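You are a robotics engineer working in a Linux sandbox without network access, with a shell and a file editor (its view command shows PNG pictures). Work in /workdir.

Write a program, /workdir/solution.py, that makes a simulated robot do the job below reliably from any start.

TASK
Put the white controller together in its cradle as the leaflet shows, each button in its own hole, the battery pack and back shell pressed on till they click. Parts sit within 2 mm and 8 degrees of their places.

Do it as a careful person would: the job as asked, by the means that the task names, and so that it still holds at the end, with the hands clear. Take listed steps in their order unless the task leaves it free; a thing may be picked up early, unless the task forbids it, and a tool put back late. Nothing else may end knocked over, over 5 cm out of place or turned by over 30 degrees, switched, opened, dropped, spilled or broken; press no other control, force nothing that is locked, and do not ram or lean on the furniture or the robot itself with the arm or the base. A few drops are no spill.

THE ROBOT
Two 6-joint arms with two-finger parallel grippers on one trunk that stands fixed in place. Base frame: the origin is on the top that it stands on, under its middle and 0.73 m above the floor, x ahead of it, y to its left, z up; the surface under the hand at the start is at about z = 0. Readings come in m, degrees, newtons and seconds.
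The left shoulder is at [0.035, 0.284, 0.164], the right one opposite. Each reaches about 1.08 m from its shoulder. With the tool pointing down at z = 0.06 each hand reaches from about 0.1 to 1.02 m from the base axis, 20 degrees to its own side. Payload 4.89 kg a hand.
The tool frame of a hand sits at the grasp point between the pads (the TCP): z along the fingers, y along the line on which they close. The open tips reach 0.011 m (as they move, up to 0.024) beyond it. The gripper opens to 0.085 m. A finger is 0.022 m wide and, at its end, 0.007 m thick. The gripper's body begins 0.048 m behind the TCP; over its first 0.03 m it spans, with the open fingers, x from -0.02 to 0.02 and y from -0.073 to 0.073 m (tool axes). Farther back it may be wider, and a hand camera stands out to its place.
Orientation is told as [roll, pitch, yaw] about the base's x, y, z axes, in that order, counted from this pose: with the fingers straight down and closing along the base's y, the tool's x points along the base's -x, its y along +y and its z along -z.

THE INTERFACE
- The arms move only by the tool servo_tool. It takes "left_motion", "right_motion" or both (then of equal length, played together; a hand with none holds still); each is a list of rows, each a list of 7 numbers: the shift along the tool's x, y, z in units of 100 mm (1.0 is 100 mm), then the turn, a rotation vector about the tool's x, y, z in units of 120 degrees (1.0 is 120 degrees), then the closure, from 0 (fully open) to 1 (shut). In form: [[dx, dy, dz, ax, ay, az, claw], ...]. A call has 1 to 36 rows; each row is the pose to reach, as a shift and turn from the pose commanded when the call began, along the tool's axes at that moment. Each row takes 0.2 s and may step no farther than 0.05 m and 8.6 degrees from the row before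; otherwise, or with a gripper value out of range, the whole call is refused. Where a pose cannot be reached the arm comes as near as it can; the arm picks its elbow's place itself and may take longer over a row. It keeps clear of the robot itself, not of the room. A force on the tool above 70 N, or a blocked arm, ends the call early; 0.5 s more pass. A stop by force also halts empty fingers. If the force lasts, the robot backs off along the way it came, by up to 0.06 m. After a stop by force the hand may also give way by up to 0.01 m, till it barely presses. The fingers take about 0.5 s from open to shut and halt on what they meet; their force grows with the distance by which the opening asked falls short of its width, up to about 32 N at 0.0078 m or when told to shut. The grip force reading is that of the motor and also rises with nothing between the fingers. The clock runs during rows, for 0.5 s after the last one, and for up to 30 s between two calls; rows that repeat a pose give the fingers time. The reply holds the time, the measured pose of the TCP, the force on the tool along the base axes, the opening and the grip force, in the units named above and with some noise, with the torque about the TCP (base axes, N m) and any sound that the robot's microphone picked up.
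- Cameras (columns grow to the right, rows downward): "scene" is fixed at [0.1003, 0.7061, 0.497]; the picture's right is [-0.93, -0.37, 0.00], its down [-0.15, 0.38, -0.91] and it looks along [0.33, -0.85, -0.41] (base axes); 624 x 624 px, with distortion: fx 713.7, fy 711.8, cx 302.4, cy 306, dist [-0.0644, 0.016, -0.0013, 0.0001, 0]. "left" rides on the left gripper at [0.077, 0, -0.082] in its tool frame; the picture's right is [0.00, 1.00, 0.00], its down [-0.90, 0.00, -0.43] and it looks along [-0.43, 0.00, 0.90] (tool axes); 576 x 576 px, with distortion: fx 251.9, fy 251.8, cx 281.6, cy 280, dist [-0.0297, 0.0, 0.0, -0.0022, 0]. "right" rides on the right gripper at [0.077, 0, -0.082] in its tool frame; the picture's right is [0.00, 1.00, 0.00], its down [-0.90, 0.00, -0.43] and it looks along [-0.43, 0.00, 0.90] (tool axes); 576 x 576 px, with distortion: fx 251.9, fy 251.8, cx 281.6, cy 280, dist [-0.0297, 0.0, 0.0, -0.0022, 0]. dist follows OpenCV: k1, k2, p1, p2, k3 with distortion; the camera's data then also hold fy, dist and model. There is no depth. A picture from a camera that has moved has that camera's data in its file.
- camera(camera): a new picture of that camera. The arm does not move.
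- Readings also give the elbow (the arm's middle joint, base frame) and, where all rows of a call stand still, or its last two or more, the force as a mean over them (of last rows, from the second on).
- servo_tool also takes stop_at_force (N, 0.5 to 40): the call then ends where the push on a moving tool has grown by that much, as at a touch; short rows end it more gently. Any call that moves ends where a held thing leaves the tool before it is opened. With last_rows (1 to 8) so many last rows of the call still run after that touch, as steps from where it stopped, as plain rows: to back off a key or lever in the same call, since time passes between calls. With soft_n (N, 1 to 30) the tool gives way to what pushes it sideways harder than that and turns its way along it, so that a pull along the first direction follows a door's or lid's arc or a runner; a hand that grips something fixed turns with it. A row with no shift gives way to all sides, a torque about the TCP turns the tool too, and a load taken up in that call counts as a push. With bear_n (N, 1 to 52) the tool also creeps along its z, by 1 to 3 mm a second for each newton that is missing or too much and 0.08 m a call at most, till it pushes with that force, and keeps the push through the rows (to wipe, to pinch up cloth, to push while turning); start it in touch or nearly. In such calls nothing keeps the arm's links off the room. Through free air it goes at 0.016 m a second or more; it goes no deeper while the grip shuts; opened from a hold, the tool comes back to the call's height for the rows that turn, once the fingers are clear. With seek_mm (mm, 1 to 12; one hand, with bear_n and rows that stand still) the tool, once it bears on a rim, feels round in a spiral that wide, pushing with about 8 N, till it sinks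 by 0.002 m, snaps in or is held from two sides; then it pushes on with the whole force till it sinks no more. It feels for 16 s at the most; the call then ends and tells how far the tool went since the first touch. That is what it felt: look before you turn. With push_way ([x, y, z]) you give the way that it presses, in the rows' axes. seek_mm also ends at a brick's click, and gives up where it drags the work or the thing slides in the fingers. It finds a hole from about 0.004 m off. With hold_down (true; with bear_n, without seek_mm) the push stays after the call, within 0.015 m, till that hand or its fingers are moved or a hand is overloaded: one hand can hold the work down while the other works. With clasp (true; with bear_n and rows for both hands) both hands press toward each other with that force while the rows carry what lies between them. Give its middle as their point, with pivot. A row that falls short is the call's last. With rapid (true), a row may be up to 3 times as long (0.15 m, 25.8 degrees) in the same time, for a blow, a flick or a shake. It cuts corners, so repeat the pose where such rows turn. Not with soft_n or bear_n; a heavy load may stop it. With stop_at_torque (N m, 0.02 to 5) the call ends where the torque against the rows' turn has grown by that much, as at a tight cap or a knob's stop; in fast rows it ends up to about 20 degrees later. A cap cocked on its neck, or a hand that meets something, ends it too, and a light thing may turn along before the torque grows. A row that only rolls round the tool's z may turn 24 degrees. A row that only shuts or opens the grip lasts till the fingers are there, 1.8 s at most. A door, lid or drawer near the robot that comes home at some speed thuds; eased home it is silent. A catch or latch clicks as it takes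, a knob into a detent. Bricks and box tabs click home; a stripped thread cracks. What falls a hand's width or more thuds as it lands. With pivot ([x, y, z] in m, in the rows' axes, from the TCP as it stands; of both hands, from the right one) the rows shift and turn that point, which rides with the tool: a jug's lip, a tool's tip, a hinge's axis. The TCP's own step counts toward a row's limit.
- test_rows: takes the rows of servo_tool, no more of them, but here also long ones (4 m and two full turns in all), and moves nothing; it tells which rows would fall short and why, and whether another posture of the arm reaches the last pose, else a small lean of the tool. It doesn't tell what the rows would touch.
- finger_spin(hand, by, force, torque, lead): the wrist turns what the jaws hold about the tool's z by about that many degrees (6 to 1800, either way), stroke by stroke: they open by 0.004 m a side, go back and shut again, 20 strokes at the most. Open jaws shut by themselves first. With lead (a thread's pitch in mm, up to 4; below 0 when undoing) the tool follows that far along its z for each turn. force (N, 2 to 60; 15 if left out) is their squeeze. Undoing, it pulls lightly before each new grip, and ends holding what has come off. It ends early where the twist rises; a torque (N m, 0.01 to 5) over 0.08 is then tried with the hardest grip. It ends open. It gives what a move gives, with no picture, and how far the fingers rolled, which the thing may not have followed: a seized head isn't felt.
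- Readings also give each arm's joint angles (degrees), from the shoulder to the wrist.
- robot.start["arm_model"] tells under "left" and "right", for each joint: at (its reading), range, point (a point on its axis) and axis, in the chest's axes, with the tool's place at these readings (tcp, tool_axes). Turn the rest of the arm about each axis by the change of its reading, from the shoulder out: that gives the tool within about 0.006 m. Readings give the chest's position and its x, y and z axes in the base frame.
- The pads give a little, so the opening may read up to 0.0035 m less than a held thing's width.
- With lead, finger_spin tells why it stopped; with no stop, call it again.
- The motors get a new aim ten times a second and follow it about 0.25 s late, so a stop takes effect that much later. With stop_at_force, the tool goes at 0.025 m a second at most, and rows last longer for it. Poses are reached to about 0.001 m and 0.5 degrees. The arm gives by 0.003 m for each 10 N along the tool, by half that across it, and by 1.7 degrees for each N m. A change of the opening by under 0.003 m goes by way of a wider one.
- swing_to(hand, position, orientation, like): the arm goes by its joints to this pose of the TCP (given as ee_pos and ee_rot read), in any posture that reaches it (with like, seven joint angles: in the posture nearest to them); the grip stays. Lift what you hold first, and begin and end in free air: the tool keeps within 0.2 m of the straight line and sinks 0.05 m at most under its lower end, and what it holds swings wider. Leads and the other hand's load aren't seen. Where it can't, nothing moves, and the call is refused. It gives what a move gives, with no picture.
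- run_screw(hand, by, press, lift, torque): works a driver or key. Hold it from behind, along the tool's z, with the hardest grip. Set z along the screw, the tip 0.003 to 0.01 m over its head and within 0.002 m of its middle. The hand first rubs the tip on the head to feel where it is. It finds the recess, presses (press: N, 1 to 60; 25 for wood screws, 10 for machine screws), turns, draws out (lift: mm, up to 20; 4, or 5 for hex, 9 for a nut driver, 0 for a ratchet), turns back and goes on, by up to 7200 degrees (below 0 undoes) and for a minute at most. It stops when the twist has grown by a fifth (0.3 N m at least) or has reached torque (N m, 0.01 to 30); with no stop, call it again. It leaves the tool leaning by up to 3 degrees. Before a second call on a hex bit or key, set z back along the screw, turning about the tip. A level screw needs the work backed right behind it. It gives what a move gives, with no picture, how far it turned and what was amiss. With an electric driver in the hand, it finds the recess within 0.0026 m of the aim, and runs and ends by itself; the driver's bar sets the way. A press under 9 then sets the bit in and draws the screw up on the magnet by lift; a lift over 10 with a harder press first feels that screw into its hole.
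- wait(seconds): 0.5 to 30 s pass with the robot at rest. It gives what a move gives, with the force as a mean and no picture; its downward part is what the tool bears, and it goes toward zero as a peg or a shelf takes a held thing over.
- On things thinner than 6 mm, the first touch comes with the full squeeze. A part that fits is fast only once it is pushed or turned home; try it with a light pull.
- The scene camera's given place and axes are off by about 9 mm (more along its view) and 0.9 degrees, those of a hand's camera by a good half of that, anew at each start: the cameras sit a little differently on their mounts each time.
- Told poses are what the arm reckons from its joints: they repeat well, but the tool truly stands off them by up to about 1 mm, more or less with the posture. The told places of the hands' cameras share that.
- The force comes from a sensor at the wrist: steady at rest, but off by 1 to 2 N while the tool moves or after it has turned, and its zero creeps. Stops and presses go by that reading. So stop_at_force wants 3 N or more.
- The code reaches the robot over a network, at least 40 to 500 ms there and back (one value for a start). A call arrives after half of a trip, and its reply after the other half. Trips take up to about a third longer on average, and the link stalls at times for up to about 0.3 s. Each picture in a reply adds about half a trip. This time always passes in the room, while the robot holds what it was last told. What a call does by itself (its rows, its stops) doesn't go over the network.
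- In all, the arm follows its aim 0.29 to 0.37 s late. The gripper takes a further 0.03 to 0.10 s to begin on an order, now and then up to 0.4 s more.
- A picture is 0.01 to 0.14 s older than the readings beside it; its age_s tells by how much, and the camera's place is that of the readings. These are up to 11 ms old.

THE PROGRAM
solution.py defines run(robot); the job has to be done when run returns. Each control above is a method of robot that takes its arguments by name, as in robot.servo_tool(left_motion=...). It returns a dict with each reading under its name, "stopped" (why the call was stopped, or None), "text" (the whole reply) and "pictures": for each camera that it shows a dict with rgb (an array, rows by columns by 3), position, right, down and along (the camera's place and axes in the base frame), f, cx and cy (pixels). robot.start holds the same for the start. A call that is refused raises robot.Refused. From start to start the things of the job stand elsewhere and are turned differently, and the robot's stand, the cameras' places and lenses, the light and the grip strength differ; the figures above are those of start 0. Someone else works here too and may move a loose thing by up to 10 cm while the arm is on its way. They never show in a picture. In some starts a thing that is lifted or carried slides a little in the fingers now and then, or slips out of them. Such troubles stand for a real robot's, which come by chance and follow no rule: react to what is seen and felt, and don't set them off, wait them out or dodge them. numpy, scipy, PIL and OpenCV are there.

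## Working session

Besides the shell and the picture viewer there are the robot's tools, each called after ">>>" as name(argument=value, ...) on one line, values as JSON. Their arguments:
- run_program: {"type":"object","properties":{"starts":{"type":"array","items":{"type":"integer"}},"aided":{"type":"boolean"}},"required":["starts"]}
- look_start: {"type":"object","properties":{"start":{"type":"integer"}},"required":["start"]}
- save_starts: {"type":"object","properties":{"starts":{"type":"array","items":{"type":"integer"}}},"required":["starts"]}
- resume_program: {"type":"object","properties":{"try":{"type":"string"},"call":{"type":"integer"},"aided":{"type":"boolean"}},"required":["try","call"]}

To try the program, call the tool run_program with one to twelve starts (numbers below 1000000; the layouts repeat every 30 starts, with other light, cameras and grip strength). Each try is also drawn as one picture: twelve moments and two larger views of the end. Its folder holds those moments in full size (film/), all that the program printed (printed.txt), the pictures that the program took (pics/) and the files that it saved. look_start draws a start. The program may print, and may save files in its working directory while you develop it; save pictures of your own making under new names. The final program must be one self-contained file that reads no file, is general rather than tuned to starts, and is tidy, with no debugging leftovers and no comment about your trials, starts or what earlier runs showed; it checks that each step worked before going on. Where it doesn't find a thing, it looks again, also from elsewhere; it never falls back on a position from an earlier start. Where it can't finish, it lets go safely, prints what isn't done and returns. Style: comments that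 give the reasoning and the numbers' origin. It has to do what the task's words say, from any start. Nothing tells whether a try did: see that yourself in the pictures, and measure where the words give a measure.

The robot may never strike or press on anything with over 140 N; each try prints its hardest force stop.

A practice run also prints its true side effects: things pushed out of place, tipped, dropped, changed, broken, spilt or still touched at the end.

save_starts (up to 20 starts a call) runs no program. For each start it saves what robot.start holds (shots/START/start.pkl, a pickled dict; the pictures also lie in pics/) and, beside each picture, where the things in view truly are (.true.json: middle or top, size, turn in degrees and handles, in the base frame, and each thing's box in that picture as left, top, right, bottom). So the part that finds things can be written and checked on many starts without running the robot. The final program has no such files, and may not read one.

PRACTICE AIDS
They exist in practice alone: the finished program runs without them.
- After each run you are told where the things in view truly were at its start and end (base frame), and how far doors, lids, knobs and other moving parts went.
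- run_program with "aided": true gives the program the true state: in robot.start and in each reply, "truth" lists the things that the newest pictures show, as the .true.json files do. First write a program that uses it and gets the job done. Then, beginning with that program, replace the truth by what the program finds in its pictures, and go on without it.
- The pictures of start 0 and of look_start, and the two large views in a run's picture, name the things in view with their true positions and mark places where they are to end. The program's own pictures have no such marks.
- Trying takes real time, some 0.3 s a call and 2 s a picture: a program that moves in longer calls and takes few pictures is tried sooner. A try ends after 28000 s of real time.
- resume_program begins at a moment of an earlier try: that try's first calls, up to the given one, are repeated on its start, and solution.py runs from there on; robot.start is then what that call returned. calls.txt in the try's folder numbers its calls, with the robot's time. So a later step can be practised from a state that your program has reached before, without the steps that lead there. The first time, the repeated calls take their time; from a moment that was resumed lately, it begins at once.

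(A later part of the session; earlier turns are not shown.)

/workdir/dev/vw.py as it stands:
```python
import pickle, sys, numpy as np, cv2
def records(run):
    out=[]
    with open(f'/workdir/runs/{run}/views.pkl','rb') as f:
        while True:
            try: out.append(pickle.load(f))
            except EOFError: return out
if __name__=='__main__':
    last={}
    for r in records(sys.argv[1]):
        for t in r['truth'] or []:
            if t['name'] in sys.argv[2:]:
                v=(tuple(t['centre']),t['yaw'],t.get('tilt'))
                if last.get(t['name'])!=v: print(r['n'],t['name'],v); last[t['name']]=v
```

```bash
cd /workdir && cat src/m7_bench.py
```

```text
# --------------------------------------------------------------- what lies where

class Part:
    def __init__(self, kind):
        self.kind = kind
        self.pose = None  # None while it is in a hand or has to be looked for
        self.in_hand = None  # its pose in the tool frame
        self.seat = None  # the number of the seat that it was seen to sit in
        self.last_seen = None
        self.clicked = False
        self.fallen = False  # whether it has slipped from the fingers and not been measured since
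        self.moves = self.setbacks = 0
        self.tried = []  # (arm, tool pose) with which it was taken before

    @property
    def middle(self):
        return self.kind.middle(self.pose)

    @property
    def done(self):
        return self.clicked if self.kind.presses else self.seat is not None

    @property
    def astray(self):
        """Whether it lies in the shell but in no seat."""
        return self.seat is None and self.pose is not None and SHELL_FLOOR.distance(np.r_[self.middle[:2], FLOOR - 1]) < 0

    def found(self, pose):
        """Notes a measured pose, and its seat if it is in one: the task's 2 mm and 8 degrees, less what pictures may err."""
        if self.kind is RUMBLE_MOTOR:
            pose = pose @ twist(np.r_[0, 0, 0, np.degrees(np.arctan2(-pose[2, 1], pose[2, 2])), 0, 0], MOTOR.middle)
        misses = [self.kind.apart(pose, seat) for seat in self.kind.seats]
        self.pose, self.last_seen, self.fallen = pose, self.kind.middle(pose), False
        self.seat = next((k for k, (distance, angle) in enumerate(misses) if distance < 1.6 and angle < 6), None)
        trace('JUDGE', self.kind.name, self.seat, min(misses))

    def latch(self):
        self.found(self.kind.seats[0])
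        self.clicked = True

    def lose(self, place):
        self.pose = self.in_hand = self.seat = None
        self.last_seen = place


class Bench:
    """Keeps track of the parts, by looking."""

    # Large and gaudy parts are told first; those that could be taken for one another compete.
    RIVALS = [[BACK_SHELL], [CIRCUIT_BOARD], [SHOULDER_KEY], BUTTONS, [BATTERY_PACK, RUMBLE_MOTOR, CROSS_PAD, THUMB_STICK]]
    # Where the left camera is aimed, to see the work board and what is round it, and then the rest of the bench.
    NEAR = [(130, 90), (130, 300), (-70, 300), (-100, 110)]
    FAR = [(-130, 30), (-170, 200), (-80, 420), (100, 440), (250, 330), (170, 180), (0, 170), (0, 20)]

    def __init__(self, rig):
        self.rig, self.space = rig, rig.space
        self.parts = self.space.parts = [Part(kind) for step in STEPS for kind in step for _ in kind.seats]
        self.barren = []  # (kind, place) where a close look found no such part

    def missing(self, kind):
        return [part for part in self.parts if part.kind is kind and part.pose is None and part.in_hand is None]

    def snap(self, arm):
        view = View(arm, self.rig.robot.camera(camera=arm.side)["pictures"][arm.side])
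        trace_view(view, self)
        if self.space.leaflet is not None:
            view.backdrop = backdrop(view, self.space)
        return view

    def gauge(self, view, slack=1.0):
        """Places a view's camera by the shell's edges, which takes out the arm's own error; False if they don't fit."""
        held = [(arm.load.kind.solid, arm.pose @ arm.load.in_hand, 3.0) for arm in self.rig.arms if arm.load]
        share, _ = gauge(view, slack, held + [(solid, T, 1.0) for solid, T in self.space.bodies()])
        trace('gauged', view.arm.side, share, point_of(view.pose @ inv(inv(view.arm.frame) @ view.told @ view.arm.mount), (0, 0, 45)) - (0, 0, 45))
        if share < 0.6:
            view.reckon()
        return share >= 0.6

    def look(self, arms, targets, distance, slant, views=(), screens=()):
        """A picture of some points, from another side than the given views."""
        arm = self.rig.aim(arms, targets, distance, slant, [view.eye for view in views], screens)
        if arm is None:
            raise Setback("no camera can be brought to look at ({:.0f}, {:.0f})".format(*np.ravel(targets)))
        return self.snap(arm)

    def take_bearings(self):
        """Finds the shell, calibrates both cameras on it, and finds the leaflet and the parts."""
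        rig = self.rig
        for arm in rig.arms:
            rig.slide(arm, shift(z=max(0, 340 - arm.pose[2, 3])) @ arm.pose, 40)  # above the 265 mm leaflet
            arm.frame, arm.mount = np.eye(4), CAMERA_MOUNT
        self.space.furnish(None)
        for aside, lean in ((210, 10), (150, 20), (280, 20), (210, 0)):
            for arm in rig.arms:
                rig.travel(arm, arm.mirror @ shift(300, -aside, 340) @ arm.mirror @ turn("y", lean) @ TOOL_DOWN)
                rig.slide(arm, shift(z=-70) @ arm.pose, 40)
            first = [self.snap(arm) for arm in rig.arms]
            share, frame = max(map(spot_shell, first), key=lambda found: found[0])
            if share > 0.62:  # 0.8 of the edges fit on the shell, 0.4 on anything else
                break
        else:
            raise Setback("the front shell is not to be seen")
        for view in first:
            view.arm.frame = frame
            view.reckon()
            view.arm.white = white_of([view])
        self.space.furnish(find_leaflet(first) @ shift(-12))  # nearer, by what the uncalibrated cameras may err
        for arm in rig.arms:
            views, sightings = [], []
            for slant in (10, 58, 58, 58, 35, 45, 20):
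                views.append(self.look([arm], (-10, 0, 40), 145, slant, views))
                share, information = gauge(views[-1], 24.0)
                if share > 0.7:
                    sightings.append((views[-1], information))
                    calibrate(arm, sightings)
                    trace('calib', arm.side, share, arm.frame[:3, 3])
                    if len(sightings) >= 4:
                        break
            else:
                raise Setback(f"the {arm.side} camera could not be calibrated on the shell")
            arm.white = white_of([view for view, _ in sightings])
        views = self.sweep(self.NEAR) + [view.renewed() for view in first]
        self.space.furnish(find_leaflet(views))
        for view in views:
            view.backdrop = backdrop(view, self.space)
        self.identify(views)

    def survey(self, arms, places, slant=12):
        """Wide pictures of those of the places that a camera gets to."""
        views = []
        for place in places:
            with suppress(Setback):
                views.append(self.look(arms, (*place, 10), 245, slant))
        return views

    def sweep(self, places, slant=12):
        return [view for arm in self.rig.arms[::-1]
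                for view in self.survey([arm], np.multiply(places, (1, -arm.mirror[1, 1])), slant)]

    def identify(self, views, on_others=False):
        """Gives the missing parts their poses, as far as these views show them beside, or else on, the known parts."""
        chart = Chart(views, self.space.relief() if on_others else self.space.fixed)
        feet = [point_of(inv(arm.frame) @ arm.mirror, share * arm.shoulder) for arm in self.rig.arms for share in (0, 1)]
        for kinds in self.RIVALS:
            relief, found = self.space.relief(), []
            for kind in filter(self.missing, kinds):
                free = (relief.under(chart.points) > self.space.fixed.under(chart.points)) == on_others
                free &= chart.points[..., 0] > feet[0][0]  # behind the robot's feet the table ends
                for place, radius in [*zip(feet, (75, 82) * 2), *((place, 15) for each, place in self.barren if each is kind)]:
                    free &= norm((chart.points - place)[..., :2], axis=-1) > radius
                for _, place in islice(chart.spots(kind, free), 2 * len(self.missing(kind)) + 2):
                    matcher = Matcher(kind, chart.best_views(place), self.space.screens())
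                    fit = matcher.lying(place, 8 + kind.solid.radius / 5, relief)[0]
                    found.append((fit.score * matcher.agreement(fit.pose) ** 0.5, kind, fit.pose))
            for merit, kind, pose in sorted(found, key=lambda each: -each[0]):
                taken = any(solid.distance(point_of(inv(T), kind.middle(pose))) < 2 for solid, T in self.space.bodies())
                if merit > (0.42 if on_others else 0.3) and not taken and self.missing(kind):
                    self.missing(kind)[0].pose = pose
                    trace_part('identified %.2f' % merit, kind, pose, self)

    def search(self, part):
        """Looks for a missing part: round where it was last seen, then all over the bench, then from other sides."""
        def around(offsets):
            return self.survey(self.rig.arms, part.last_seen[:2] + offsets)

        rounds = [lambda: self.sweep(self.NEAR), lambda: self.sweep(self.FAR), lambda: self.sweep(self.NEAR + self.FAR, 40)]
        if part.last_seen is not None:
            rounds = [lambda: around([(0, 0)]), lambda: around([(70, 0), (-50, 70), (-50, -70)]), *rounds]
        for pictures in rounds:
            if views := pictures():
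                self.identify(views)
                self.identify(views, on_others=True)
            if part.pose is not None:
                return
        self.barren.clear()
        raise Setback(f"the {part.kind.name} is nowhere to be seen")

    def measure(self, part):
        """Finds a part's pose exactly, with close pictures until one way of lying clearly fits best."""
        if part.pose is None:
            self.search(part)
        kind, views, screens, relief = part.kind, [], self.space.screens(part), self.space.relief(part)
        targets = placed(part.pose, kind.solid.middle + 0.3 * np.ptp(kind.solid.corners, axis=0) * spread(*[(1, 2)] * 3))
        reach = 8 + kind.solid.radius / (3 if part.fallen else 8)
        # The cross pad's arms show only from low down, under its disc.
        for slant in (62, 62, 62, 30) if kind is CROSS_PAD else (45, 45, 20, 55):
            views.append(self.look(self.rig.arms, targets, 75 + kind.solid.radius, slant, views, screens))
            if norm(part.middle[:2]) < 110:
                self.gauge(views[-1])
            if len(views) > 1:
                best, *others = Matcher(kind, views, screens).lying(part.middle, reach, relief)
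                rival = max([fit.score for fit in others if kind.apart(fit.pose, best.pose)[1] > 12], default=0)
                agreement = Matcher(kind, views[-1:], screens).agreement(best.pose)
                trace_part('measured %d score %.2f rival %.2f agree %.2f' % (len(views), best.score, rival, agreement), kind, best.pose, self)
                if agreement < 0.1 or best.score > max(0.55, rival + 0.04):
                    break
        twin = any(solid is kind.solid and kind.apart(T, best.pose)[0] < 6 for solid, T in self.space.bodies([part]))
        if agreement < 0.2 or best.score < 0.45 or twin:
            self.barren.append((kind, part.middle))
            part.lose(part.middle)
            raise Setback(f"the {kind.name} is not where it was seen")
        part.found(best.pose)

    def measure_held(self, arm):
        """Measures the part in a hand with that hand's camera and the other's; False if it cannot be made out."""
        part, kind = arm.load, arm.load.kind
        low = placed(arm.pose @ part.in_hand, kind.solid.middle * (1, 1, 0.5) + spread((3, 2), (3, 2), 0))
        self.rig.aim([arm.other], low, 130 + kind.solid.radius / 2, 58, [point_of(arm.pose, arm.mount[:3, 3])],
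                     [(arm.hand.in_sight, arm.pose, 1.5)], beside=True)
        guess, views = arm.pose @ part.in_hand, [self.snap(arm), self.snap(arm.other)]
        if norm(guess[:2, 3]) < 90 and not any([self.gauge(view) or self.gauge(view, 4.0) for view in views]):
            return False
        matcher = Matcher(kind, views)
        # Between the pads a part can only slide along them and swivel.
        axes = np.kron(np.eye(2), arm.pose[:3, :3])
        stiffness = axes @ np.diag(np.array([5.0, 1.0, 5.0, 0.5, 10.0, 10.0 if kind is CROSS_PAD else 0.5]) ** -2) @ axes.T
        slid = matcher.shuffle(guess, spread((6, 9), 0, (6, 9), 0, (24, 9), 0) @ axes.T)
        fits = [matcher.refine(T, (4, 3, 2.5, 2, 2), stiffness) for T in (guess, slid)]
        fits[0].score += 0.04  # mostly it has not slid
        if kind is CROSS_PAD:
            fits += matcher.twins(best_first(fits)[0].pose, stiffness)
        fits = best_first(fits)
        trace('held', kind.name, [round(f.score, 2) for f in fits], 'doubt %.2f' % fits[0].doubt, 'moved', difference(fits[0].pose @ shift(*kind.solid.middle), guess @ shift(*kind.solid.middle)) @ axes, 'gap %.1f' % arm.gap)
        trace_part('held', kind, fits[0].pose, self)
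        if fits[0].score < 0.45:
            return False
        part.in_hand = inv(arm.pose) @ kind.unspun(fits[0].pose, guess)
        # One camera alone can tell that a part has not slid, but not how far it has.
        return fits[0].doubt < 0.6 or kind.apart(fits[0].pose, guess)[0] < 2.5

    def check(self, part, views):
        """Notes whether a part that should be in a seat is there in these views."""
        kind = part.kind
        matcher = Matcher(kind, views, self.space.screens(part))
        fit = matcher.seated(min(kind.seats, key=lambda seat: kind.apart(part.pose, seat)))[0]
        trace_part('check score %.2f doubt %.2f agree %.2f' % (fit.score, fit.doubt, matcher.agreement(fit.pose)), kind, fit.pose, self)
        part.seat = None
        if fit.score > 0.45 and matcher.agreement(fit.pose) > 0.2:
            part.found(fit.pose)

    def review(self):
        """Looks whether the loose work board has slid, and whether what is seated and in sight still is."""
        middle, arms = (-10, 0, 40), self.rig.arms
        first = self.look(arms, middle, 150, 30)
        camera = first.pose
        if self.gauge(first, 24.0):
            slid = flattened(camera @ inv(first.pose), RIM)
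        else:
            wide = self.look(arms, middle, 280, 5)
            share, frame = spot_shell(wide)
            slid = flattened(inv(wide.arm.frame) @ frame, RIM) if share > 0.62 else np.eye(4)
        if norm(difference(slid, np.eye(4))) > 2.0:  # more than the arm errs
            trace('BOARD SLID', difference(slid, np.eye(4)))
            for arm in arms:
                arm.frame = arm.frame @ slid
            self.space.furnish(inv(slid) @ self.space.leaflet)
            first = self.look(arms, middle, 150, 30)
            self.gauge(first)
        views = [first, self.look(arms, middle, 150, 30, [first])]
        self.gauge(views[1])
        for part in self.parts:
            if part.seat is not None and not part.clicked and not self.space.covered(part):
                points = placed(part.pose, part.kind.skin)
                if all(view.shows(points, self.space.screens(part)).mean() > 0.15 for view in views):
                    self.check(part, views)
```

```bash
cd /workdir && cat src/m9_job.py src/m8_plan.py
```

```text
# ------------------------------------------------------------------------ the job

class Job:
    SETBACKS, MOVES = 12, 14  # a part is given up after so many of either
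    TIME = 4000.0  # seconds; four times what the job takes

    def __init__(self, robot):
        self.rig = Rig(robot)
        self.space = self.rig.space
        self.bench = Bench(self.rig)
        self.planner = Planner(self.rig)
        self.in_doubt = False  # whether the shell has to be looked over before the next part is taken

    def take(self, part, stance):
        rig, arm, kind = self.rig, stance.arm, part.kind
        trace_plan(stance)
        part.moves += 1
        part.tried.append((arm, stance.tool))
        if not rig.travel(arm, rig.above(arm, stance.tool, stance.opening), stance.opening, [stance.tool]):
            raise Setback(f"there is no free way to the {kind.name}")
        # It may have been moved meanwhile.
        matcher = Matcher(kind, [self.bench.snap(arm)], self.space.screens(part))
        fit = matcher.refine(part.pose, (5, 4, 3, 2), np.diag([0.1, 0.1, 1e4, 1e4, 1e4, 1e4]))
        moved = fit.pose[:2, 3] - part.pose[:2, 3]
        trace('recheck', 'score %.2f agree %.2f' % (fit.score, matcher.agreement(fit.pose)), moved)
        if matcher.agreement(fit.pose) < 0.1 or fit.score < 0.35 or norm(moved) > 2.5:
            raise Setback(f"the {kind.name} no longer lies as it did")
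        short = rig.lower(arm, shift(*moved) @ stance.tool)
        if short > 2.5:
            raise Setback(f"the fingers met something {short:.0f} mm before the {kind.name}")
        rig.fingers(arm, 0)
        trace('shut', arm.gap, stance.width, arm.force)
        if abs((gap := arm.gap) - stance.width) > 2.5:
            rig.fingers(arm, stance.opening)
            raise Setback(f"the fingers shut to {gap:.0f} mm, not on the {kind.name}'s {stance.width:.0f}")
        miss = point_of(inv(arm.pose), kind.middle(fit.pose)) - point_of(inv(stance.tool), part.middle)
        part.in_hand = shift(miss[0], 0, miss[2]) @ inv(stance.tool) @ part.pose  # the pads centre it
        part.pose, part.seat, arm.load = None, None, part
        rig.rise(arm)

    def deliver(self, arm, due):
        """Puts the held part in its seat if the grip allows it and it is seen well, or else on the work board."""
        rig, part = self.rig, arm.load
        for sites in self.planner.sites(part, arm.pose @ part.in_hand, self.space.relief(), due):
            stance, site = self.planner.best_put(arm, sites)
            for _ in range(3):
                if not stance.arm or not rig.travel(arm, rig.above(arm, stance.tool), then=[stance.tool]):
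                    trace('no put', site and site.seat, stance.cost)
                    break
                if not self.bench.measure_held(arm) and site.seat is not None:
                    break
                stance, _ = self.planner.best_put(arm, [site])
                if stance.arm and angle_between(stance.tool, arm.pose) < 12:
                    return self.put(stance, site)
        raise Setback(f"there is no way to put the {part.kind.name} down")

    def put(self, stance, site):
        rig, arm, part = self.rig, stance.arm, stance.arm.load
        pose = site.poses[angle_between(site.poses, stance.tool @ part.in_hand).argmin()]
        clicks = rig.clicks
        rig.slide(arm, rig.above(arm, stance.tool))
        if site.seat is None:
            rig.lower(arm, stance.tool)
        else:
            self.insert(arm, stance.tool, pose)
        part.in_hand, part.pose, arm.load = None, pose, None
        rig.fingers(arm, stance.opening)
        rig.rise(arm)
        if site.seat is not None:
            rig.slide(arm, shift(z=15) @ arm.pose, opening=OPEN)
            views = [self.bench.snap(each) for each in (arm, arm.other)]
            self.bench.check(part, [view for view in views if self.bench.gauge(view)] or views)
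            if part.kind.presses and rig.clicks > clicks:
                part.latch()
            # A step is looked over before the next one covers it.
            self.in_doubt |= not any(part.kind in step and other.kind in step for step in STEPS for other in self.due())

    def insert(self, arm, goal, seat):
        """Lowers the held part into its guides. After a setback it is aimed a little aside, each time another way."""
        rig, part, kind = self.rig, arm.load, arm.load.kind
        aside = point_of(turn("z", 137 * part.setbacks), (0.7 * (part.setbacks > 1), 0, kind.entry + 2))
        over = shift(*aside) @ seat @ inv(part.in_hand)
        rig.lower(arm, over, 0.0)
        rig.trim(arm, over)
        for _ in range(3):  # at a stop the hand gives way along the lead-in, so it goes on from there
            start = arm.pose[2, 3] - goal[2, 3]
            short = rig.lower(arm, shift(z=-start) @ arm.pose, kind.entry + 1, 9.0)
            if short < 1.2 or short > start - 0.3:
                break
        height = (arm.pose @ part.in_hand)[2, 3] - seat[2, 3]
        if short > 1.2 and height > kind.drop:
            raise Setback(f"the {kind.name} stopped {height:.1f} mm above its seat")

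    def press(self, part):
        """Presses on a part with the shut fingers, on one spot after another, till it clicks; False if it doesn't."""
        rig, clicks = self.rig, self.rig.clicks
        arm = min(rig.arms, key=lambda arm: norm(arm.pose[:2, 3]))
        for force, spot in product((12, 30), part.kind.presses):
            tool = shift(*point_of(part.pose, spot)) @ TOOL_DOWN @ shift(z=-tip_reach(0))
            if rig.travel(arm, rig.above(arm, tool, 0), 0, [tool]):
                rig.lower(arm, tool, 4.0, 4.0)
                rig.run(arm, [arm.pose] * 6, bear_n=force)
                trace('press', spot, force, arm.force, arm.pose[2, 3] - tool[2, 3], rig.clicks - clicks)
                rig.rise(arm)
            if rig.clicks > clicks:
                part.latch()
                return True
        return False

    def due(self):
        """The parts that are left of the first step that is not finished."""
        left = [[part for part in self.bench.parts if part.kind in step and not part.done] for step in STEPS]
        return next(filter(None, left), [])

    def advance(self, part):
        """One move towards having a part in its seat: its own, or that of a part that is in the way."""
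        self.bench.measure(part)
        seat = part.kind.seats[0]
        in_guides = norm((part.pose - seat)[:2, 3]) < 1.8 and part.kind.apart(part.pose, seat)[1] < 8
        if part.done or (in_guides and self.press(part)):
            return
        for chosen in [part, *self.planner.neighbours(part)]:
            if chosen is not part:
                self.bench.measure(chosen)
            if stance := self.planner.plan(chosen, chosen in self.due()):
                self.take(chosen, stance)
                return self.deliver(stance.arm, chosen in self.due())
        raise Setback(f"there is no room to take the {part.kind.name}")

    def regain(self):
        """Brings both hands into free air and notes what has left them; gives the arm that holds a part, if any."""
        for arm in self.rig.arms:
            if arm.load is not None and arm.gap < 3:
                part, arm.load = arm.load, None
                pose = arm.pose @ part.in_hand
                part.lose(part.kind.middle(pose))
                part.fallen = True
                if part.kind.solid.radius > 25:  # a large, flat part lands about as it fell
                    part.pose = shift(z=-self.space.relief().room(pose[None], part.kind.skin, -4.0)[0]) @ pose
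                self.rig.fingers(arm, 10)
            self.rig.rise(arm)
        for part in [part for part in self.bench.parts if part.clicked][self.rig.clicks:]:  # its catch popped open
            part.clicked = False
        return next((arm for arm in self.rig.arms if arm.load), None)

    def assemble(self):
        try:
            self.bench.take_bearings()
        except Setback:
            self.bench.take_bearings()
        while due := self.due():
            # What has fallen, or lies askew in the shell, comes first. A part that gives trouble waits for the others.
            urgent = [part for part in self.bench.parts if part.fallen or part.astray]
            part = min(urgent + due, key=lambda part: (not part.fallen, part.setbacks // 2))
            doubted = self.in_doubt
            try:
                if holder := self.regain():
                    part = holder.load
                    self.deliver(holder, part in due and part.setbacks % 4 != 3)
                elif part.fallen:  # it may hide other parts
                    trace('=== seek', part.kind.name)
                    self.bench.measure(part)
                elif self.in_doubt:
                    self.in_doubt = False
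                    trace('=== review')
                    self.bench.review()
                else:
                    trace('=== advance', part.kind.name)
                    self.advance(part)
                if part.moves > self.MOVES:
                    raise Setback(f"the {part.kind.name} does not stay in its seat")
            except Setback as setback:
                trace('!!! SETBACK', setback)
                self.in_doubt |= not doubted
                part.setbacks += 1
                if part.setbacks > self.SETBACKS:
                    raise
            if self.rig.time > self.TIME and self.due():
                raise Setback("it takes too long")

    def withdraw(self):
        """Sets down what is still held, and takes both hands clear."""
        rig = self.rig
        for arm in rig.arms:
            if arm.load is not None:
                arm.load = None
                rig.lower(arm, shift(z=tip_reach(arm.gap) - arm.pose[2, 3]) @ arm.pose, force=3.0)
                rig.fingers(arm, arm.gap + 6)
            rig.rise(arm)
            rig.slide(arm, shift(z=20) @ arm.pose)
        for arm in rig.arms:
            rig.go(arm, arm.rests()[0], OPEN)


def run(robot):
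    job = Job(robot)
    for stage in (job.assemble, job.withdraw):
        try:
            stage()
        except Setback as setback:
            print(f"Stopped: {setback}.")
    left = [part.kind.name for part in job.bench.parts if not part.done]
    print("Not in place: " + ", ".join(left) if left else "The controller is put together.")


# ------------------------------------------------------------------------ planning

@dataclass
class Stance:
    """Where a hand stands to take or to let go a part, and how wide its fingers may open there."""

    cost: float
    arm: Arm = None
    tool: np.ndarray = None
    opening: float = 0.0
    width: float = 0.0


@dataclass
class Site:
    """Poses of a part that are all as good, what stands round them, and how the hand may meet it there."""

    poses: np.ndarray
    relief: Relief
    lean: float = 56.0
    drop: float = 0.0  # how far above them it may be let go
    seat: int = None
    tried: tuple = ()  # (arm, tool pose) that are better not used again


class Planner:
    """Chooses grips, and places to put parts."""

    # From roomy to tight: the gap beside an open finger, the margin round it, and what that costs.
    FITS = ((6.0, 2.0, 0.0), (3.5, 1.0, 0.8), (2.0, 0.5, 2.5))
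    # A part sits in the fingers up to 1.5 mm from where it was planned. Then the hand may stand
    # higher by as much, and the fingers may open less and graze a neighbour.
    LEEWAY, GRAZING = 1.5, (1.2, -1.0, 5.0)
    AWKWARD = 11.0  # rather than take a part at this cost, it is first moved to a free place

    def __init__(self, rig):
        self.arms, self.space = rig.arms, rig.space

    def stances(self, arm, grip, site, limit=np.inf, leeway=0.0):
        """The best stance at a site for each of a grip's tool poses; it may be higher by the leeway."""
        best = [Stance(np.inf)] * len(grip.tools)
        first = site.poses @ grip.tools[0]
        lean = arccos(-first[:, 2, 2])
        costs = (lean / 18) ** 1.5 + 8 * abs(first[:, 2, 1])
        for each, tool in site.tried[-3:]:
            costs += (each is arm) * (0.5 + 1.5 * (angle_between(first, tool) < 25))
        if site.drop:  # a hand's camera on the other arm's side keeps that arm from looking on
            costs += np.maximum(0, first[:, 1, 0] * arm.mirror[1, 1]) + 0.5 * arm.foreign(site.poses[0, :3, 3])
        ks = np.flatnonzero((lean < site.lean + 4 * leeway) & (costs < limit))
        ks = ks[self.space.usable(arm, first[ks])]
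        costs[ks] += 0.3 * arm.effort(first[ks])
        if leeway:  # it was just measured in the hand; turning away would call for measuring again
            costs += 0.5 * (angle_between(first, arm.pose) > 10)
        for k in ks[np.argsort(costs[ks])]:
            tools = site.poses[k] @ grip.tools
            for gap, margin, price in (*self.FITS, self.GRAZING) if leeway else self.FITS:
                js = np.flatnonzero([stance.cost > costs[k] + price for stance in best])
                shut, wide = gripper(round(grip.width)), gripper(round(grip.width + 2 * gap))
                raised = np.zeros(len(tools))
                for points, aside, under in ((wide.fingers.corners, margin, 0.7), (wide.finger_points, margin, 0.7),
                                             (shut.finger_points, margin, 0.7), (wide.body_points, 6.0, 3.0)):
                    raised[js] = np.maximum(raised[js], under - site.relief.room(tools[js], points, aside))
                    js = js[raised[js] <= site.drop + leeway]
                for j in js:
                    cost = costs[k] + price + 0.8 * raised[j]
                    if cost < best[j].cost:
                        best[j] = Stance(cost, arm, shift(z=raised[j]) @ tools[j], grip.width + 2 * gap, grip.width)
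        return best

    @staticmethod
    def free_places(part, relief):
        """On each half of the work board, a new place to stand a part with room for the hand round it."""
        radius, height = part.kind.solid.radius, relief.height[::8, ::8] * Relief.STEP
        xy = np.stack(np.indices(height.shape), -1) * 8 * Relief.CELL + Relief.LOW
        inside = np.minimum(xy - BOARD.corners[0, :2], BOARD.corners[-1, :2] - xy).min(-1)
        room = cv2.distanceTransform((height < BOARD_TOP + 0.1).astype(np.uint8), cv2.DIST_L2, 5) * 8 * Relief.CELL
        for side in (1, -1):
            merit = np.minimum(room - radius, 35) - 0.1 * norm(xy - (0, 190 * side), axis=-1)
            merit[(inside < min(radius + 15, 70)) | (room < radius) | (xy[..., 1] * side < 100)] = -np.inf
            merit -= 30 * (norm(xy - part.last_seen[:2], axis=-1) < 40)
            if merit.max() > -np.inf:
                yield xy.reshape(-1, 2)[merit.argmax()]

    def turnable(self, poses):
        """Of a lying part's poses, those in which a hand can lean to the side of its top, to stand it up next."""
        good = poses[:, 2, 2] > 0.9
        for arm, half in product(self.arms, (0, 180)) if not good.all() else ():
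            hand = turn("y", 50) @ turn("z", half) @ TOOL_DOWN @ shift(z=-tip_reach(0))
            good |= self.space.usable(arm, np.array(
                [shift(*T[:3, 3]) @ turn("z", np.degrees(np.arctan2(T[1, 2], T[0, 2]))) @ hand for T in poses]))
        return poses[good] if good.any() else poses

    def sites(self, part, pose, relief, due):
        """Yields where to take a part, as lists of sites: to a seat, else upright onto the board, else any way."""
        kind = part.kind
        if due:
            filled = [other.seat for other in self.space.parts if other.kind is kind and other is not part]
            yield [Site(T @ kind.alike, relief, 26.0, kind.drop, k) for k, T in enumerate(kind.seats) if k not in filled]
        places = list(self.free_places(part, relief))
        rests = [(kind.all_round(tilt, side, 30), 2.0 if tilt else 1.0) for tilt, side in [(0, 0), *kind.rests] if tilt <= 90]
        # A part that has slid deep into the fingers can only be let fall for the last mm, as it is.
        as_it_is = np.array([turn("z", yaw) @ shift(*-pose[:3, 3]) @ pose for yaw in range(0, 360, 30)])
        for turned, drop in [*rests, (as_it_is, 20.0)]:
            turned = ((turned @ shift(*-kind.solid.middle))[:, None] @ kind.alike).reshape(-1, 4, 4)
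            height = BOARD_TOP - placed(turned[0], kind.solid.corners)[:, 2].min()
            yield [Site(self.turnable(shift(*place, height) @ turned), relief, drop=drop) for place in places]

    def plan(self, part, due):
        """How to take a part so that it can be put where it is best wanted; None if there is no room for the fingers."""
        if self.space.covered(part) and part.setbacks < 3:
            return None
        relief = self.space.relief(part)
        here, awkward = Site(part.pose @ part.kind.alike, relief, tried=part.tried), []
        for sites in self.sites(part, part.pose, relief, due):
            take = self.best_take(part, here, sites)
            if take.cost < self.AWKWARD:
                return take
            awkward.append(take)
        return next((take for take in awkward if take.arm), None)

    def best_take(self, part, here, sites):
        """The stance for the cheapest of all ways to take a part and put it at one of the sites."""
        least, choice = np.inf, Stance(np.inf)
        for arm, grip in product(sorted(self.arms, key=lambda arm: arm.foreign(part.middle)),
                                 sorted(part.kind.grips, key=lambda grip: grip.tools[0, 2, 2])):
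            limit = least - arm.foreign(part.middle) - grip.costs[0]
            takes = self.stances(arm, grip, here, limit)
            limit -= min(take.cost for take in takes) if np.isfinite(limit) else 0
            for site in sites if any(take.arm for take in takes) else ():
                for take, put, cost in zip(takes, self.stances(arm, grip, site, limit), grip.costs):
                    if (total := take.cost + put.cost + cost + arm.foreign(part.middle)) < least:
                        least, choice = total, replace(take, cost=take.cost + cost)
                        trace_plan(choice, put, cost, site)
        return choice

    def neighbours(self, part):
        """The loose parts that may be in the way of the fingers, the nearest first."""
        gaps = {other: other.kind.solid.distance(placed(inv(other.pose) @ part.pose, part.kind.skin)).min()
                for other in self.space.parts if other is not part and other.pose is not None and other.seat is None}
        return sorted((other for other in gaps if gaps[other] < 25), key=gaps.get)

    def best_put(self, arm, sites):
        grip = Grip(arm.gap, inv(arm.load.in_hand)[None], [0.0])
        return min(((self.stances(arm, grip, site, leeway=self.LEEWAY)[0], site) for site in sites),
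                   key=lambda pair: pair[0].cost, default=(Stance(np.inf), None))
```

```bash
cd /workdir && cat src/m5_kinds.py src/m0_head.py; cat dev/st.py
```

```text
# ------------------------------------------------------------------------- parts

def colour(hues=(-190, 190), saturations=(0.25, 9), levels=(-9, 9)):
    return hues, saturations, levels


# The limits lie midway between the materials' measured tones.
WOOD, FELT, NEUTRAL = colour((-75, -35), (0.17, 0.62)), colour((-166, -135), (0.25, 0.58)), colour(saturations=(-1, 0.2))
PINK, PURPLE, BLUE, TEAL = colour((-25, 35)), colour((35, 82)), colour((92, 166)), colour((168, 196))
ORANGE, YELLOW, BRASS = colour((-71, -25), (0.6, 9)), colour((-100, -71), (0.5, 9)), colour((-122, -66), (0.58, 9))
GREEN = colour((-160, -130), (0.55, 9))
BLACK, GREY, STEEL, WHITE = (colour(saturations=(-1, most), levels=levels) for most, levels in
                             ((0.19, (-9, -0.7)), (0.17, (-1.5, 0.05)), (0.22, (-0.9, 9)), (0.14, (-0.6, 9))))


def levelled(up):
    """The least turn that makes a direction point up."""
    axis = np.cross(up, (0, 0, 1)) if abs(up[2]) < 1 - 1e-9 else np.array([1.0, 0, 0])
    return twist(np.r_[0, 0, 0, unit(axis) * arccos(up[2])])


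def spread(*axes):
    """All combinations of values along some axes, each given as (span to either side, count) or as 0."""
    return np.array(list(product(*(np.linspace(-axis[0], *axis) if axis else [0.0] for axis in axes))))


def pinch(axis, middle, size):
    """Two opposite faces that the pads can take, as the box between them; a round piece's faces are lines."""
    R = {"x": turn("z", 90), "y": np.eye(4), "z": turn("x", 90)}[axis]
    return shift(*middle) @ R, abs(np.array(size) @ R[:3, :3])


class Grip:
    """One pinch, taken from one direction: tool poses in the part's frame, deeper or more aside, and their costs."""

    def __init__(self, width, tools, costs):
        self.width, self.tools, self.costs = width, tools, costs


def within_pad(points, width):
    """How far points of the tool frame lie inside the pads' outline, whose corners are rounded by 4 mm."""
    out = np.stack([abs(points[..., 0]) - 7, points[..., 2] - tip_reach(width) + 4], -1)
    return 4 - norm(np.maximum(out, 0), axis=-1) - np.minimum(out.max(-1), 0)


@dataclass(eq=False)
class Kind:
    """A sort of part."""

    name: str
    solid: Solid
    colours: dict  # each with the share of the part's picture that it takes up
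    pinches: list
    seats: list
    entry: float  # how far above its seat it meets its guides
    drop: float  # from how far above its seat the guides take it home
    turns: int = 1  # in how many turns about its z it is the same
    axis: int = None  # the axis about which it is round
    rests: tuple = ()  # (tilt, side) of each way in which it lies on a flat top, besides upright
    sides: tuple = ()  # to which sides it may lean on an edge
    tilts: tuple = (25, 55, 110, 150)  # and by about which angles
    twins: tuple = ()  # rotation vectors after which it looks much the same
    presses: tuple = ()  # points on its top on which it is pressed till it clicks

    def all_round(self, tilt, side, step=15):
        span = 360 if tilt % 180 else 360 // self.turns
        return np.array([turn("z", yaw) @ turn("y", tilt) @ turn("z", side) for yaw in range(0, span, step)])

    @cached_property
    def resting(self):
        return [self.all_round(*rest) for rest in [(0, 0), *self.rests]]

    @cached_property
    def leaning(self):
        return [self.all_round(tilt, side) for tilt in self.tilts for side in self.sides]

    @cached_property
    def alike(self):
        return np.array([turn("z", 360 * k / self.turns) for k in range(self.turns)])

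    @cached_property
    def skin(self):
        return self.solid.skin(np.clip(self.solid.radius / 12, 1.5, 4.0))

    def middle(self, T):
        return point_of(T, self.solid.middle)

    def apart(self, A, B):
        """The distance and the angle between two poses, as far as its shape tells them apart."""
        if self.axis is None:
            angle = angle_between(A @ self.alike, B).min()
        else:
            angle = arccos((A @ self.alike)[:, :3, self.axis] @ B[:3, self.axis]).min()
        return norm(self.middle(A) - self.middle(B)), angle

    def unspun(self, T, like):
        """A round part's pose, spun about its axis to be like another: pictures don't show that spin."""
        spin = np.zeros(6)
        if self.axis is not None:
            spin[3 + self.axis] = difference(like, T)[3:] @ T[:3, self.axis]
        return T @ twist(spin, self.solid.middle)

    @cached_property
    def grips(self):
        grips = []
        for (frame, (wide, width, high)), swing, half in product(self.pinches, range(0, 360, 15), (0, 180)):
            offsets = spread((16, 9), 0, (6, 13))
            tools = frame @ turn("y", swing) @ turn("z", half) @ shift(z=-tip_reach(width))
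            tools = np.array([tools @ shift(*offset) for offset in offsets])
            faces = placed(inv(tools) @ frame, spread((wide / 2, 9), 0, (high / 2, 9)))
            hold = within_pad(faces, width).max(1)
            skin = placed(inv(tools), self.skin)
            fouled = ((abs(skin[..., 1]) > width / 2 + 0.6) & (within_pad(skin, width) > -0.7)).any(1)
            costs = 1.2 * np.maximum(0, 5.5 - hold) ** 1.5 + 0.05 * hold + 0.1 * abs(offsets[:, 0])
            good = [k for k in np.argsort(costs) if hold[k] > 2.9 and not fouled[k]]  # the tips are rounded
            if good:
                grips.append(Grip(width, tools[good], costs[good]))
        return grips


OVER = ((180, 0, 0), (0, 180, 0), (0, 0, 180))
BUTTONS = [Kind(name + " button", BUTTON, {tone: 0.8},
                [pinch("y", (0, 0, 13.6), (0, 12.4, 8)), pinch("y", (0, 0, 5.4), (0, 9.7, 8)),
                 pinch("z", (0, 0, 8.8), (4, 4, 17.6))],
                [shift(*hole, 26.5)], entry=9.5, drop=5.5, turns=24, axis=2,
                rests=((90, 0), (81, 0), (180, 0)), sides=(0,), twins=OVER[:1])
           for (name, hole), tone in zip(BUTTON_HOLES.items(), (TEAL, PINK, PURPLE, ORANGE))]
THUMB_STICK = Kind("thumb stick", STICK, {BLACK: 0.9},
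                   [pinch("y", (0, 0, 23.8), (0, 11, 8.6)), pinch("y", (0, 0, 2.6), (0, 17, 2.8)),
                    pinch("z", (0, 0, 14.05), (7, 7, 28.1))],
                   [shift(*hole, 16.3) for hole in STICK_HOLES], entry=18, drop=7, turns=24, axis=2,
                   rests=((77, 0), (129, 0), (180, 0)), sides=(0,))
CROSS_PAD = Kind("cross pad", CROSS, {GREY: 0.9},
                 [(turn("z", yaw) @ frame, size) for frame, size in [pinch("y", (0, 0, 13.8), (0, 12, 8.3))]
                  for yaw in (0, 22.5, 45, 67.5)]
                 + [pinch("y", (0, 0, 4.7), (8, 23.4, 7.3)), pinch("z", (0, 0, 9), (7, 7, 18))],
                 [shift(*CROSS_HOLE, 26.7)], entry=8.5, drop=4, turns=4,
                 rests=((66, 0), (64, 45), (180, 0)), sides=(0, 45), twins=[(0, 0, a) for a in range(15, 90, 15)])
SHOULDER_KEY = Kind("shoulder key", KEY, {BLUE: 0.8},
                    [pinch("x", (3.25, 0, 6.9), (8.9, 29, 11.5)), pinch("z", (3.2, 0, 6.35), (7, 27, 12.7)),
                     pinch("y", (0, 0, 6.7), (2.4, 35, 12)), pinch("y", (4.5, 0, 6.9), (6.5, 29, 11.5))],
                    [shift(41.3, y, FLOOR) for y in (48, -48)], entry=14, drop=5,
                    rests=((90, 0), (90, 180), (180, 0)), sides=range(0, 360, 60), twins=OVER)
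RUMBLE_MOTOR = Kind("rumble motor", MOTOR, {BRASS: 0.3, STEEL: 0.45},
                    [pinch("y", (0, 0, 9), (18, 18, 0)), pinch("x", (0, 0, 9), (27, 10, 10))],
                    [shift(-47, y, FLOOR) for y in (56, -56)], entry=8, drop=4.5, turns=2, axis=0,
                    rests=((90, 0),), sides=(0,))
CIRCUIT_BOARD = Kind("circuit board", CIRCUIT, {GREEN: 0.6},
                     [pinch("x", (19, 0, 6.3), (13, 14, 9.4))],  # taken the other way it would droop
                     [shift(6, 0, 45.5)], entry=7, drop=2, sides=range(0, 360, 60), tilts=(18,), twins=OVER[2:])
BATTERY_PACK = Kind("battery pack", BATTERY, {YELLOW: 0.8},
                    [pinch(axis, (0, 0, 5), (30, 46, 10)) for axis in "xy"],
                    [shift(0, 0, 47.5)], entry=3.5, drop=1, turns=2,
                    rests=((90, 0), (180, 0)), sides=range(0, 180, 45), twins=OVER[:1],
                    presses=((0, 0, 10), (0, 12, 10), (0, -12, 10)))
BACK_SHELL = Kind("back shell", BACK, {WHITE: 0.9},
                  [pinch(axis, (-1, 0, 17.8), (40, 56, 6.8)) for axis in "xy"],
                  [shift(0, 0, RIM)], entry=5.5, drop=2, sides=range(0, 360, 60), tilts=(18,),
                  presses=((-5, 0, 23.7), (-7, 58, 14.4), (-7, -58, 14.4), (34, 0, 14.4)))
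# Steps 2 to 7 of the leaflet; step 1, the front shell in the cradle, is done.
STEPS = [BUTTONS, [THUMB_STICK, CROSS_PAD], [SHOULDER_KEY, RUMBLE_MOTOR], [CIRCUIT_BOARD], [BATTERY_PACK], [BACK_SHELL]]
"""Puts the white controller together in its cradle, in the order of the leaflet.

1. The front shell is found, and both hand cameras are calibrated on it. Its frame
   is the work frame: x towards the shoulder keys, y to the left, z = 0 on the table.
2. The loose parts are spotted by colour. Just before it is fetched, each is
   measured by fitting its shape to close pictures.
3. A grip is chosen that fits both where the part lies and where it has to go. A
   part that lies the wrong way up is first stood on a free place of the work board.
4. Over its seat the held part is measured against the shell by both cameras, so
   that neither a slide in the fingers nor the arm's own error matters. It is
   lowered under a force stop, let go, pressed if it has to click, and looked at.

Lengths are in mm, angles in degrees, forces in N; a pose is a 4 x 4 matrix.
"""
from contextlib import suppress
from dataclasses import dataclass, replace
from functools import cached_property, lru_cache
from heapq import merge
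from itertools import islice, product

import cv2
import numpy as np
from numpy.linalg import inv, norm
from scipy.optimize import least_squares
from scipy.spatial import ConvexHull
from scipy.spatial.transform import Rotation


class Setback(Exception):
    """A step did not work; the message tells what was seen or felt."""


# ---------------------------------------------------------------------- geometry

def shift(x=0.0, y=0.0, z=0.0):
    T = np.eye(4)
    T[:3, 3] = x, y, z
    return T


def turn(axis, angle):
    T = np.eye(4)
    T[:3, :3] = Rotation.from_euler(axis, angle, degrees=True).as_matrix()
    return T


def twist(step, about=(0.0, 0.0, 0.0)):
    """The motion for a shift (step[:3]) and a rotation vector about a point."""
    T = np.eye(4)
    T[:3, :3] = cv2.Rodrigues(np.radians(step[3:]))[0]
    T[:3, 3] = about - T[:3, :3] @ about + step[:3]
    return T


def difference(A, B):
    """Shift and rotation vector that lead from pose B to pose A."""
    rotation = Rotation.from_matrix(A[:3, :3] @ B[:3, :3].T)
    return np.r_[A[:3, 3] - B[:3, 3], rotation.as_rotvec(degrees=True)]


def angle_between(A, B):
    """The angle between the orientations of poses, or of stacks of poses."""
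    trace = (A[..., :3, :3] * B[..., :3, :3]).sum((-1, -2))
    return arccos((trace - 1) / 2)


def arccos(c):
    return np.degrees(np.arccos(np.clip(c, -1, 1)))


def unit(v):
    return v / np.maximum(norm(v, axis=-1, keepdims=True), 1e-9)


def placed(T, points):
    """Points (n x 3) carried by a pose, or by each of a stack of poses."""
    return points @ T[..., :3, :3].swapaxes(-1, -2) + T[..., None, :3, 3]


def point_of(T, point):
    return T[..., :3, :3] @ np.asarray(point, float) + T[..., :3, 3]


def flattened(T, height):
    """The shift and turn in the table's plane that move a point at this height as T does."""
    return shift(*point_of(T, (0, 0, height))[:2]) @ turn("z", np.degrees(np.arctan2(T[1, 0], T[0, 0])))


def line(A, B, step, angle=8.0):
    """Poses from A (left out) to B, at most `step` and `angle` apart."""
    d = difference(B, A)
    n = max(1, int(np.ceil(max(norm(d[:3]) / step, norm(d[3:]) / angle))))
    return np.array([twist(d * k / n, A[:3, 3]) @ A for k in range(1, n + 1)])


def box(xs, ys, zs):
    return np.array(list(product(xs, ys, zs)), float)


def prism(outline, zs):
    return np.array([(x, y, z) for x, y in outline for z in zs], float)


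def lathe(*profile, at=(0.0, 0.0), sides=28):
    """A turned piece from its (height, radius) pairs."""
    a = np.arange(sides) * 2 * np.pi / sides
    mean = 1 + (np.pi / sides) ** 2 / 3  # gives the polygon the circle's mean radius
    return np.vstack([np.c_[at[0] + mean * r * np.cos(a), at[1] + mean * r * np.sin(a), 0 * a + z]
                      for z, r in profile])


def both_sides(*pieces):
    return [piece * (1, side, 1) for piece in pieces for side in (1, -1)]


class Solid:
    """A union of convex pieces, each given by its corners."""

    def __init__(self, *pieces):
        self.pieces = pieces
        self.hulls = [ConvexHull(piece) for piece in pieces]
        self.faces = [np.unique(hull.equations.round(5), axis=0) for hull in self.hulls]
        self.planes = np.vstack(self.faces)
        self.first = np.cumsum([0] + [len(f) for f in self.faces[:-1]])
        self.corners = np.vstack(pieces)
        self.splits = np.cumsum([len(piece) for piece in pieces[:-1]], dtype=int)
        self.middle = (self.corners.min(0) + self.corners.max(0)) / 2
        self.radius = norm(self.corners - self.middle, axis=1).max()

    def distance(self, points):
        """How far points are outside (below 0: inside); never too much."""
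        height = points @ self.planes[:, :3].T + self.planes[:, 3]
        return np.maximum.reduceat(height, self.first, axis=-1).min(-1)

    def hides(self, eye, points, grow):
        """Whether the solid, grown by so much, cuts the sight line to each point."""
        a = points @ self.planes[:, :3].T + self.planes[:, 3] - grow
        b = eye @ self.planes[:, :3].T + self.planes[:, 3] - grow
        t = a / np.where(a == b, -1e-9, a - b)
        enter = np.maximum.reduceat(np.where(a > b, t, 0), self.first, axis=1)
        leave = np.minimum.reduceat(np.where(a > b, 1, t), self.first, axis=1)
        return (np.maximum(enter, 0) < np.minimum(leave, 1)).any(1)

    def skin(self, spacing):
        """Points that cover the surface."""
        points = [self.corners]
        for piece, hull in zip(self.pieces, self.hulls):
            for triangle in piece[hull.simplices]:
                n = int(np.ceil(1.5 * norm(triangle - np.roll(triangle, 1, 0), axis=1).max() / spacing))
                i, j = np.triu_indices(n + 1)
                points.append(np.c_[i, j - i, n - j] @ triangle / n)
        points = np.vstack(points)
        keep = np.unique((points / spacing).round(), axis=0, return_index=True)[1]
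        return points[keep]

    @cached_property
    def edges(self):
        """Samples of the outer edges: places, directions and both faces' normals."""
        spacing = np.clip(self.radius / 20, 1.0, 3.0)
        rows = []
        for piece, hull in zip(self.pieces, self.hulls):
            for face, k in product(range(len(hull.simplices)), range(3)):
                other = hull.neighbors[face, k]
                n1, n2 = hull.equations[[face, other], :3]
                if other > face and n1 @ n2 < 0.9999:
                    a, b = piece[np.delete(hull.simplices[face], k)]
                    n = max(1, round(norm(b - a) / spacing))
                    rows += [(a + (b - a) * (i + 0.5) / n, unit(b - a), n1, n2) for i in range(n)]
        at, along, n1, n2 = np.array(rows).transpose(1, 0, 2)
        # Where two pieces join, one of an edge's faces is buried: that is no edge.
        free = np.ones(len(at), bool)
        for n, m in ((n1, n2), (n2, n1)):
            onto_face = unit(n * (n * m).sum(1, keepdims=True) - m)
            free &= self.distance(at + 0.1 * n + 0.05 * onto_face) > 0
        return at[free], along[free], n1[free], n2[free]
# rebuild the program's state from a run's views.pkl
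import os; os.environ['OMP_NUM_THREADS']='1'
import pickle, sys, time, cv2, numpy as np
from vw import records
from sol import *
import sol
np.set_printoptions(suppress=True,linewidth=200,precision=2)
class Fake:
    class Refused(Exception): pass
    def __init__(s,start): s.start=start; s.calls=[]; s.t=0
    def servo_tool(s,**k):
        r=dict(s.start); r['stopped']=None; r['text']=''
        for a in s.arms:
            rows=k.get(a.side+'_motion'); T=a.told; gap=a.gap
            if rows:
                P=[T@twist(np.array(x[:6])*(100,100,100,120,120,120)) for x in rows]; s.calls.append((a,[inv(a.frame)@p for p in [T]+P])); T=P[-1]; s.t+=.2*len(rows)+.8
                if a.load is None: gap=85*(1-rows[-1][6])
            r[a.side+'_ee_pos']=T[:3,3]/1000; r[a.side+'_ee_rot']=Rotation.from_matrix((T@TOOL_DOWN)[:3,:3]).as_euler('xyz',degrees=True); r[a.side+'_finger_gap']=gap/1000
        return r
    def test_rows(s,**k): return dict(text='')
def picture(r):
    p=dict(r['pic']); p['rgb']=cv2.imdecode(p['rgb'],1); return p
def state(run,r,job=None):
    if job is None:
        f=Fake(pickle.load(open(f'/workdir/runs/{run}/start.pkl','rb'))); job=Job(f); f.arms=job.rig.arms
    for a in job.rig.arms:
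        a.frame,a.mount,a.white=r['cal'][a.side]; a.told,a.gap=(r['told'],r['gap']) if a.side==r['side'] else (r['other'],r['ogap'])
        k=r['loads'][a.side]; a.load=None if k is None else job.bench.parts[k]
    for p,(pose,ih,seat) in zip(job.bench.parts,r['parts']): p.pose,p.in_hand,p.seat=pose,ih,seat
    if r['leaflet'] is not None and (job.space.leaflet is None or not np.allclose(job.space.leaflet,r['leaflet'])): job.space.furnish(r['leaflet'])
    return job
def view_of(job,r):
    state(None,r,job); a=job.rig.arms[r['side']=='right']; v=View(a,picture(r)); v.r=r
    if job.space.leaflet is not None: v.backdrop=backdrop(v,job.space)
    return v
def truth(r,name):
    F=inv(r['cal']['left'][0]); return [(point_of(F,np.array(t['centre'])*1000),t.get('tilt'),t['yaw']) for t in r['truth'] if t['name']==name]
```

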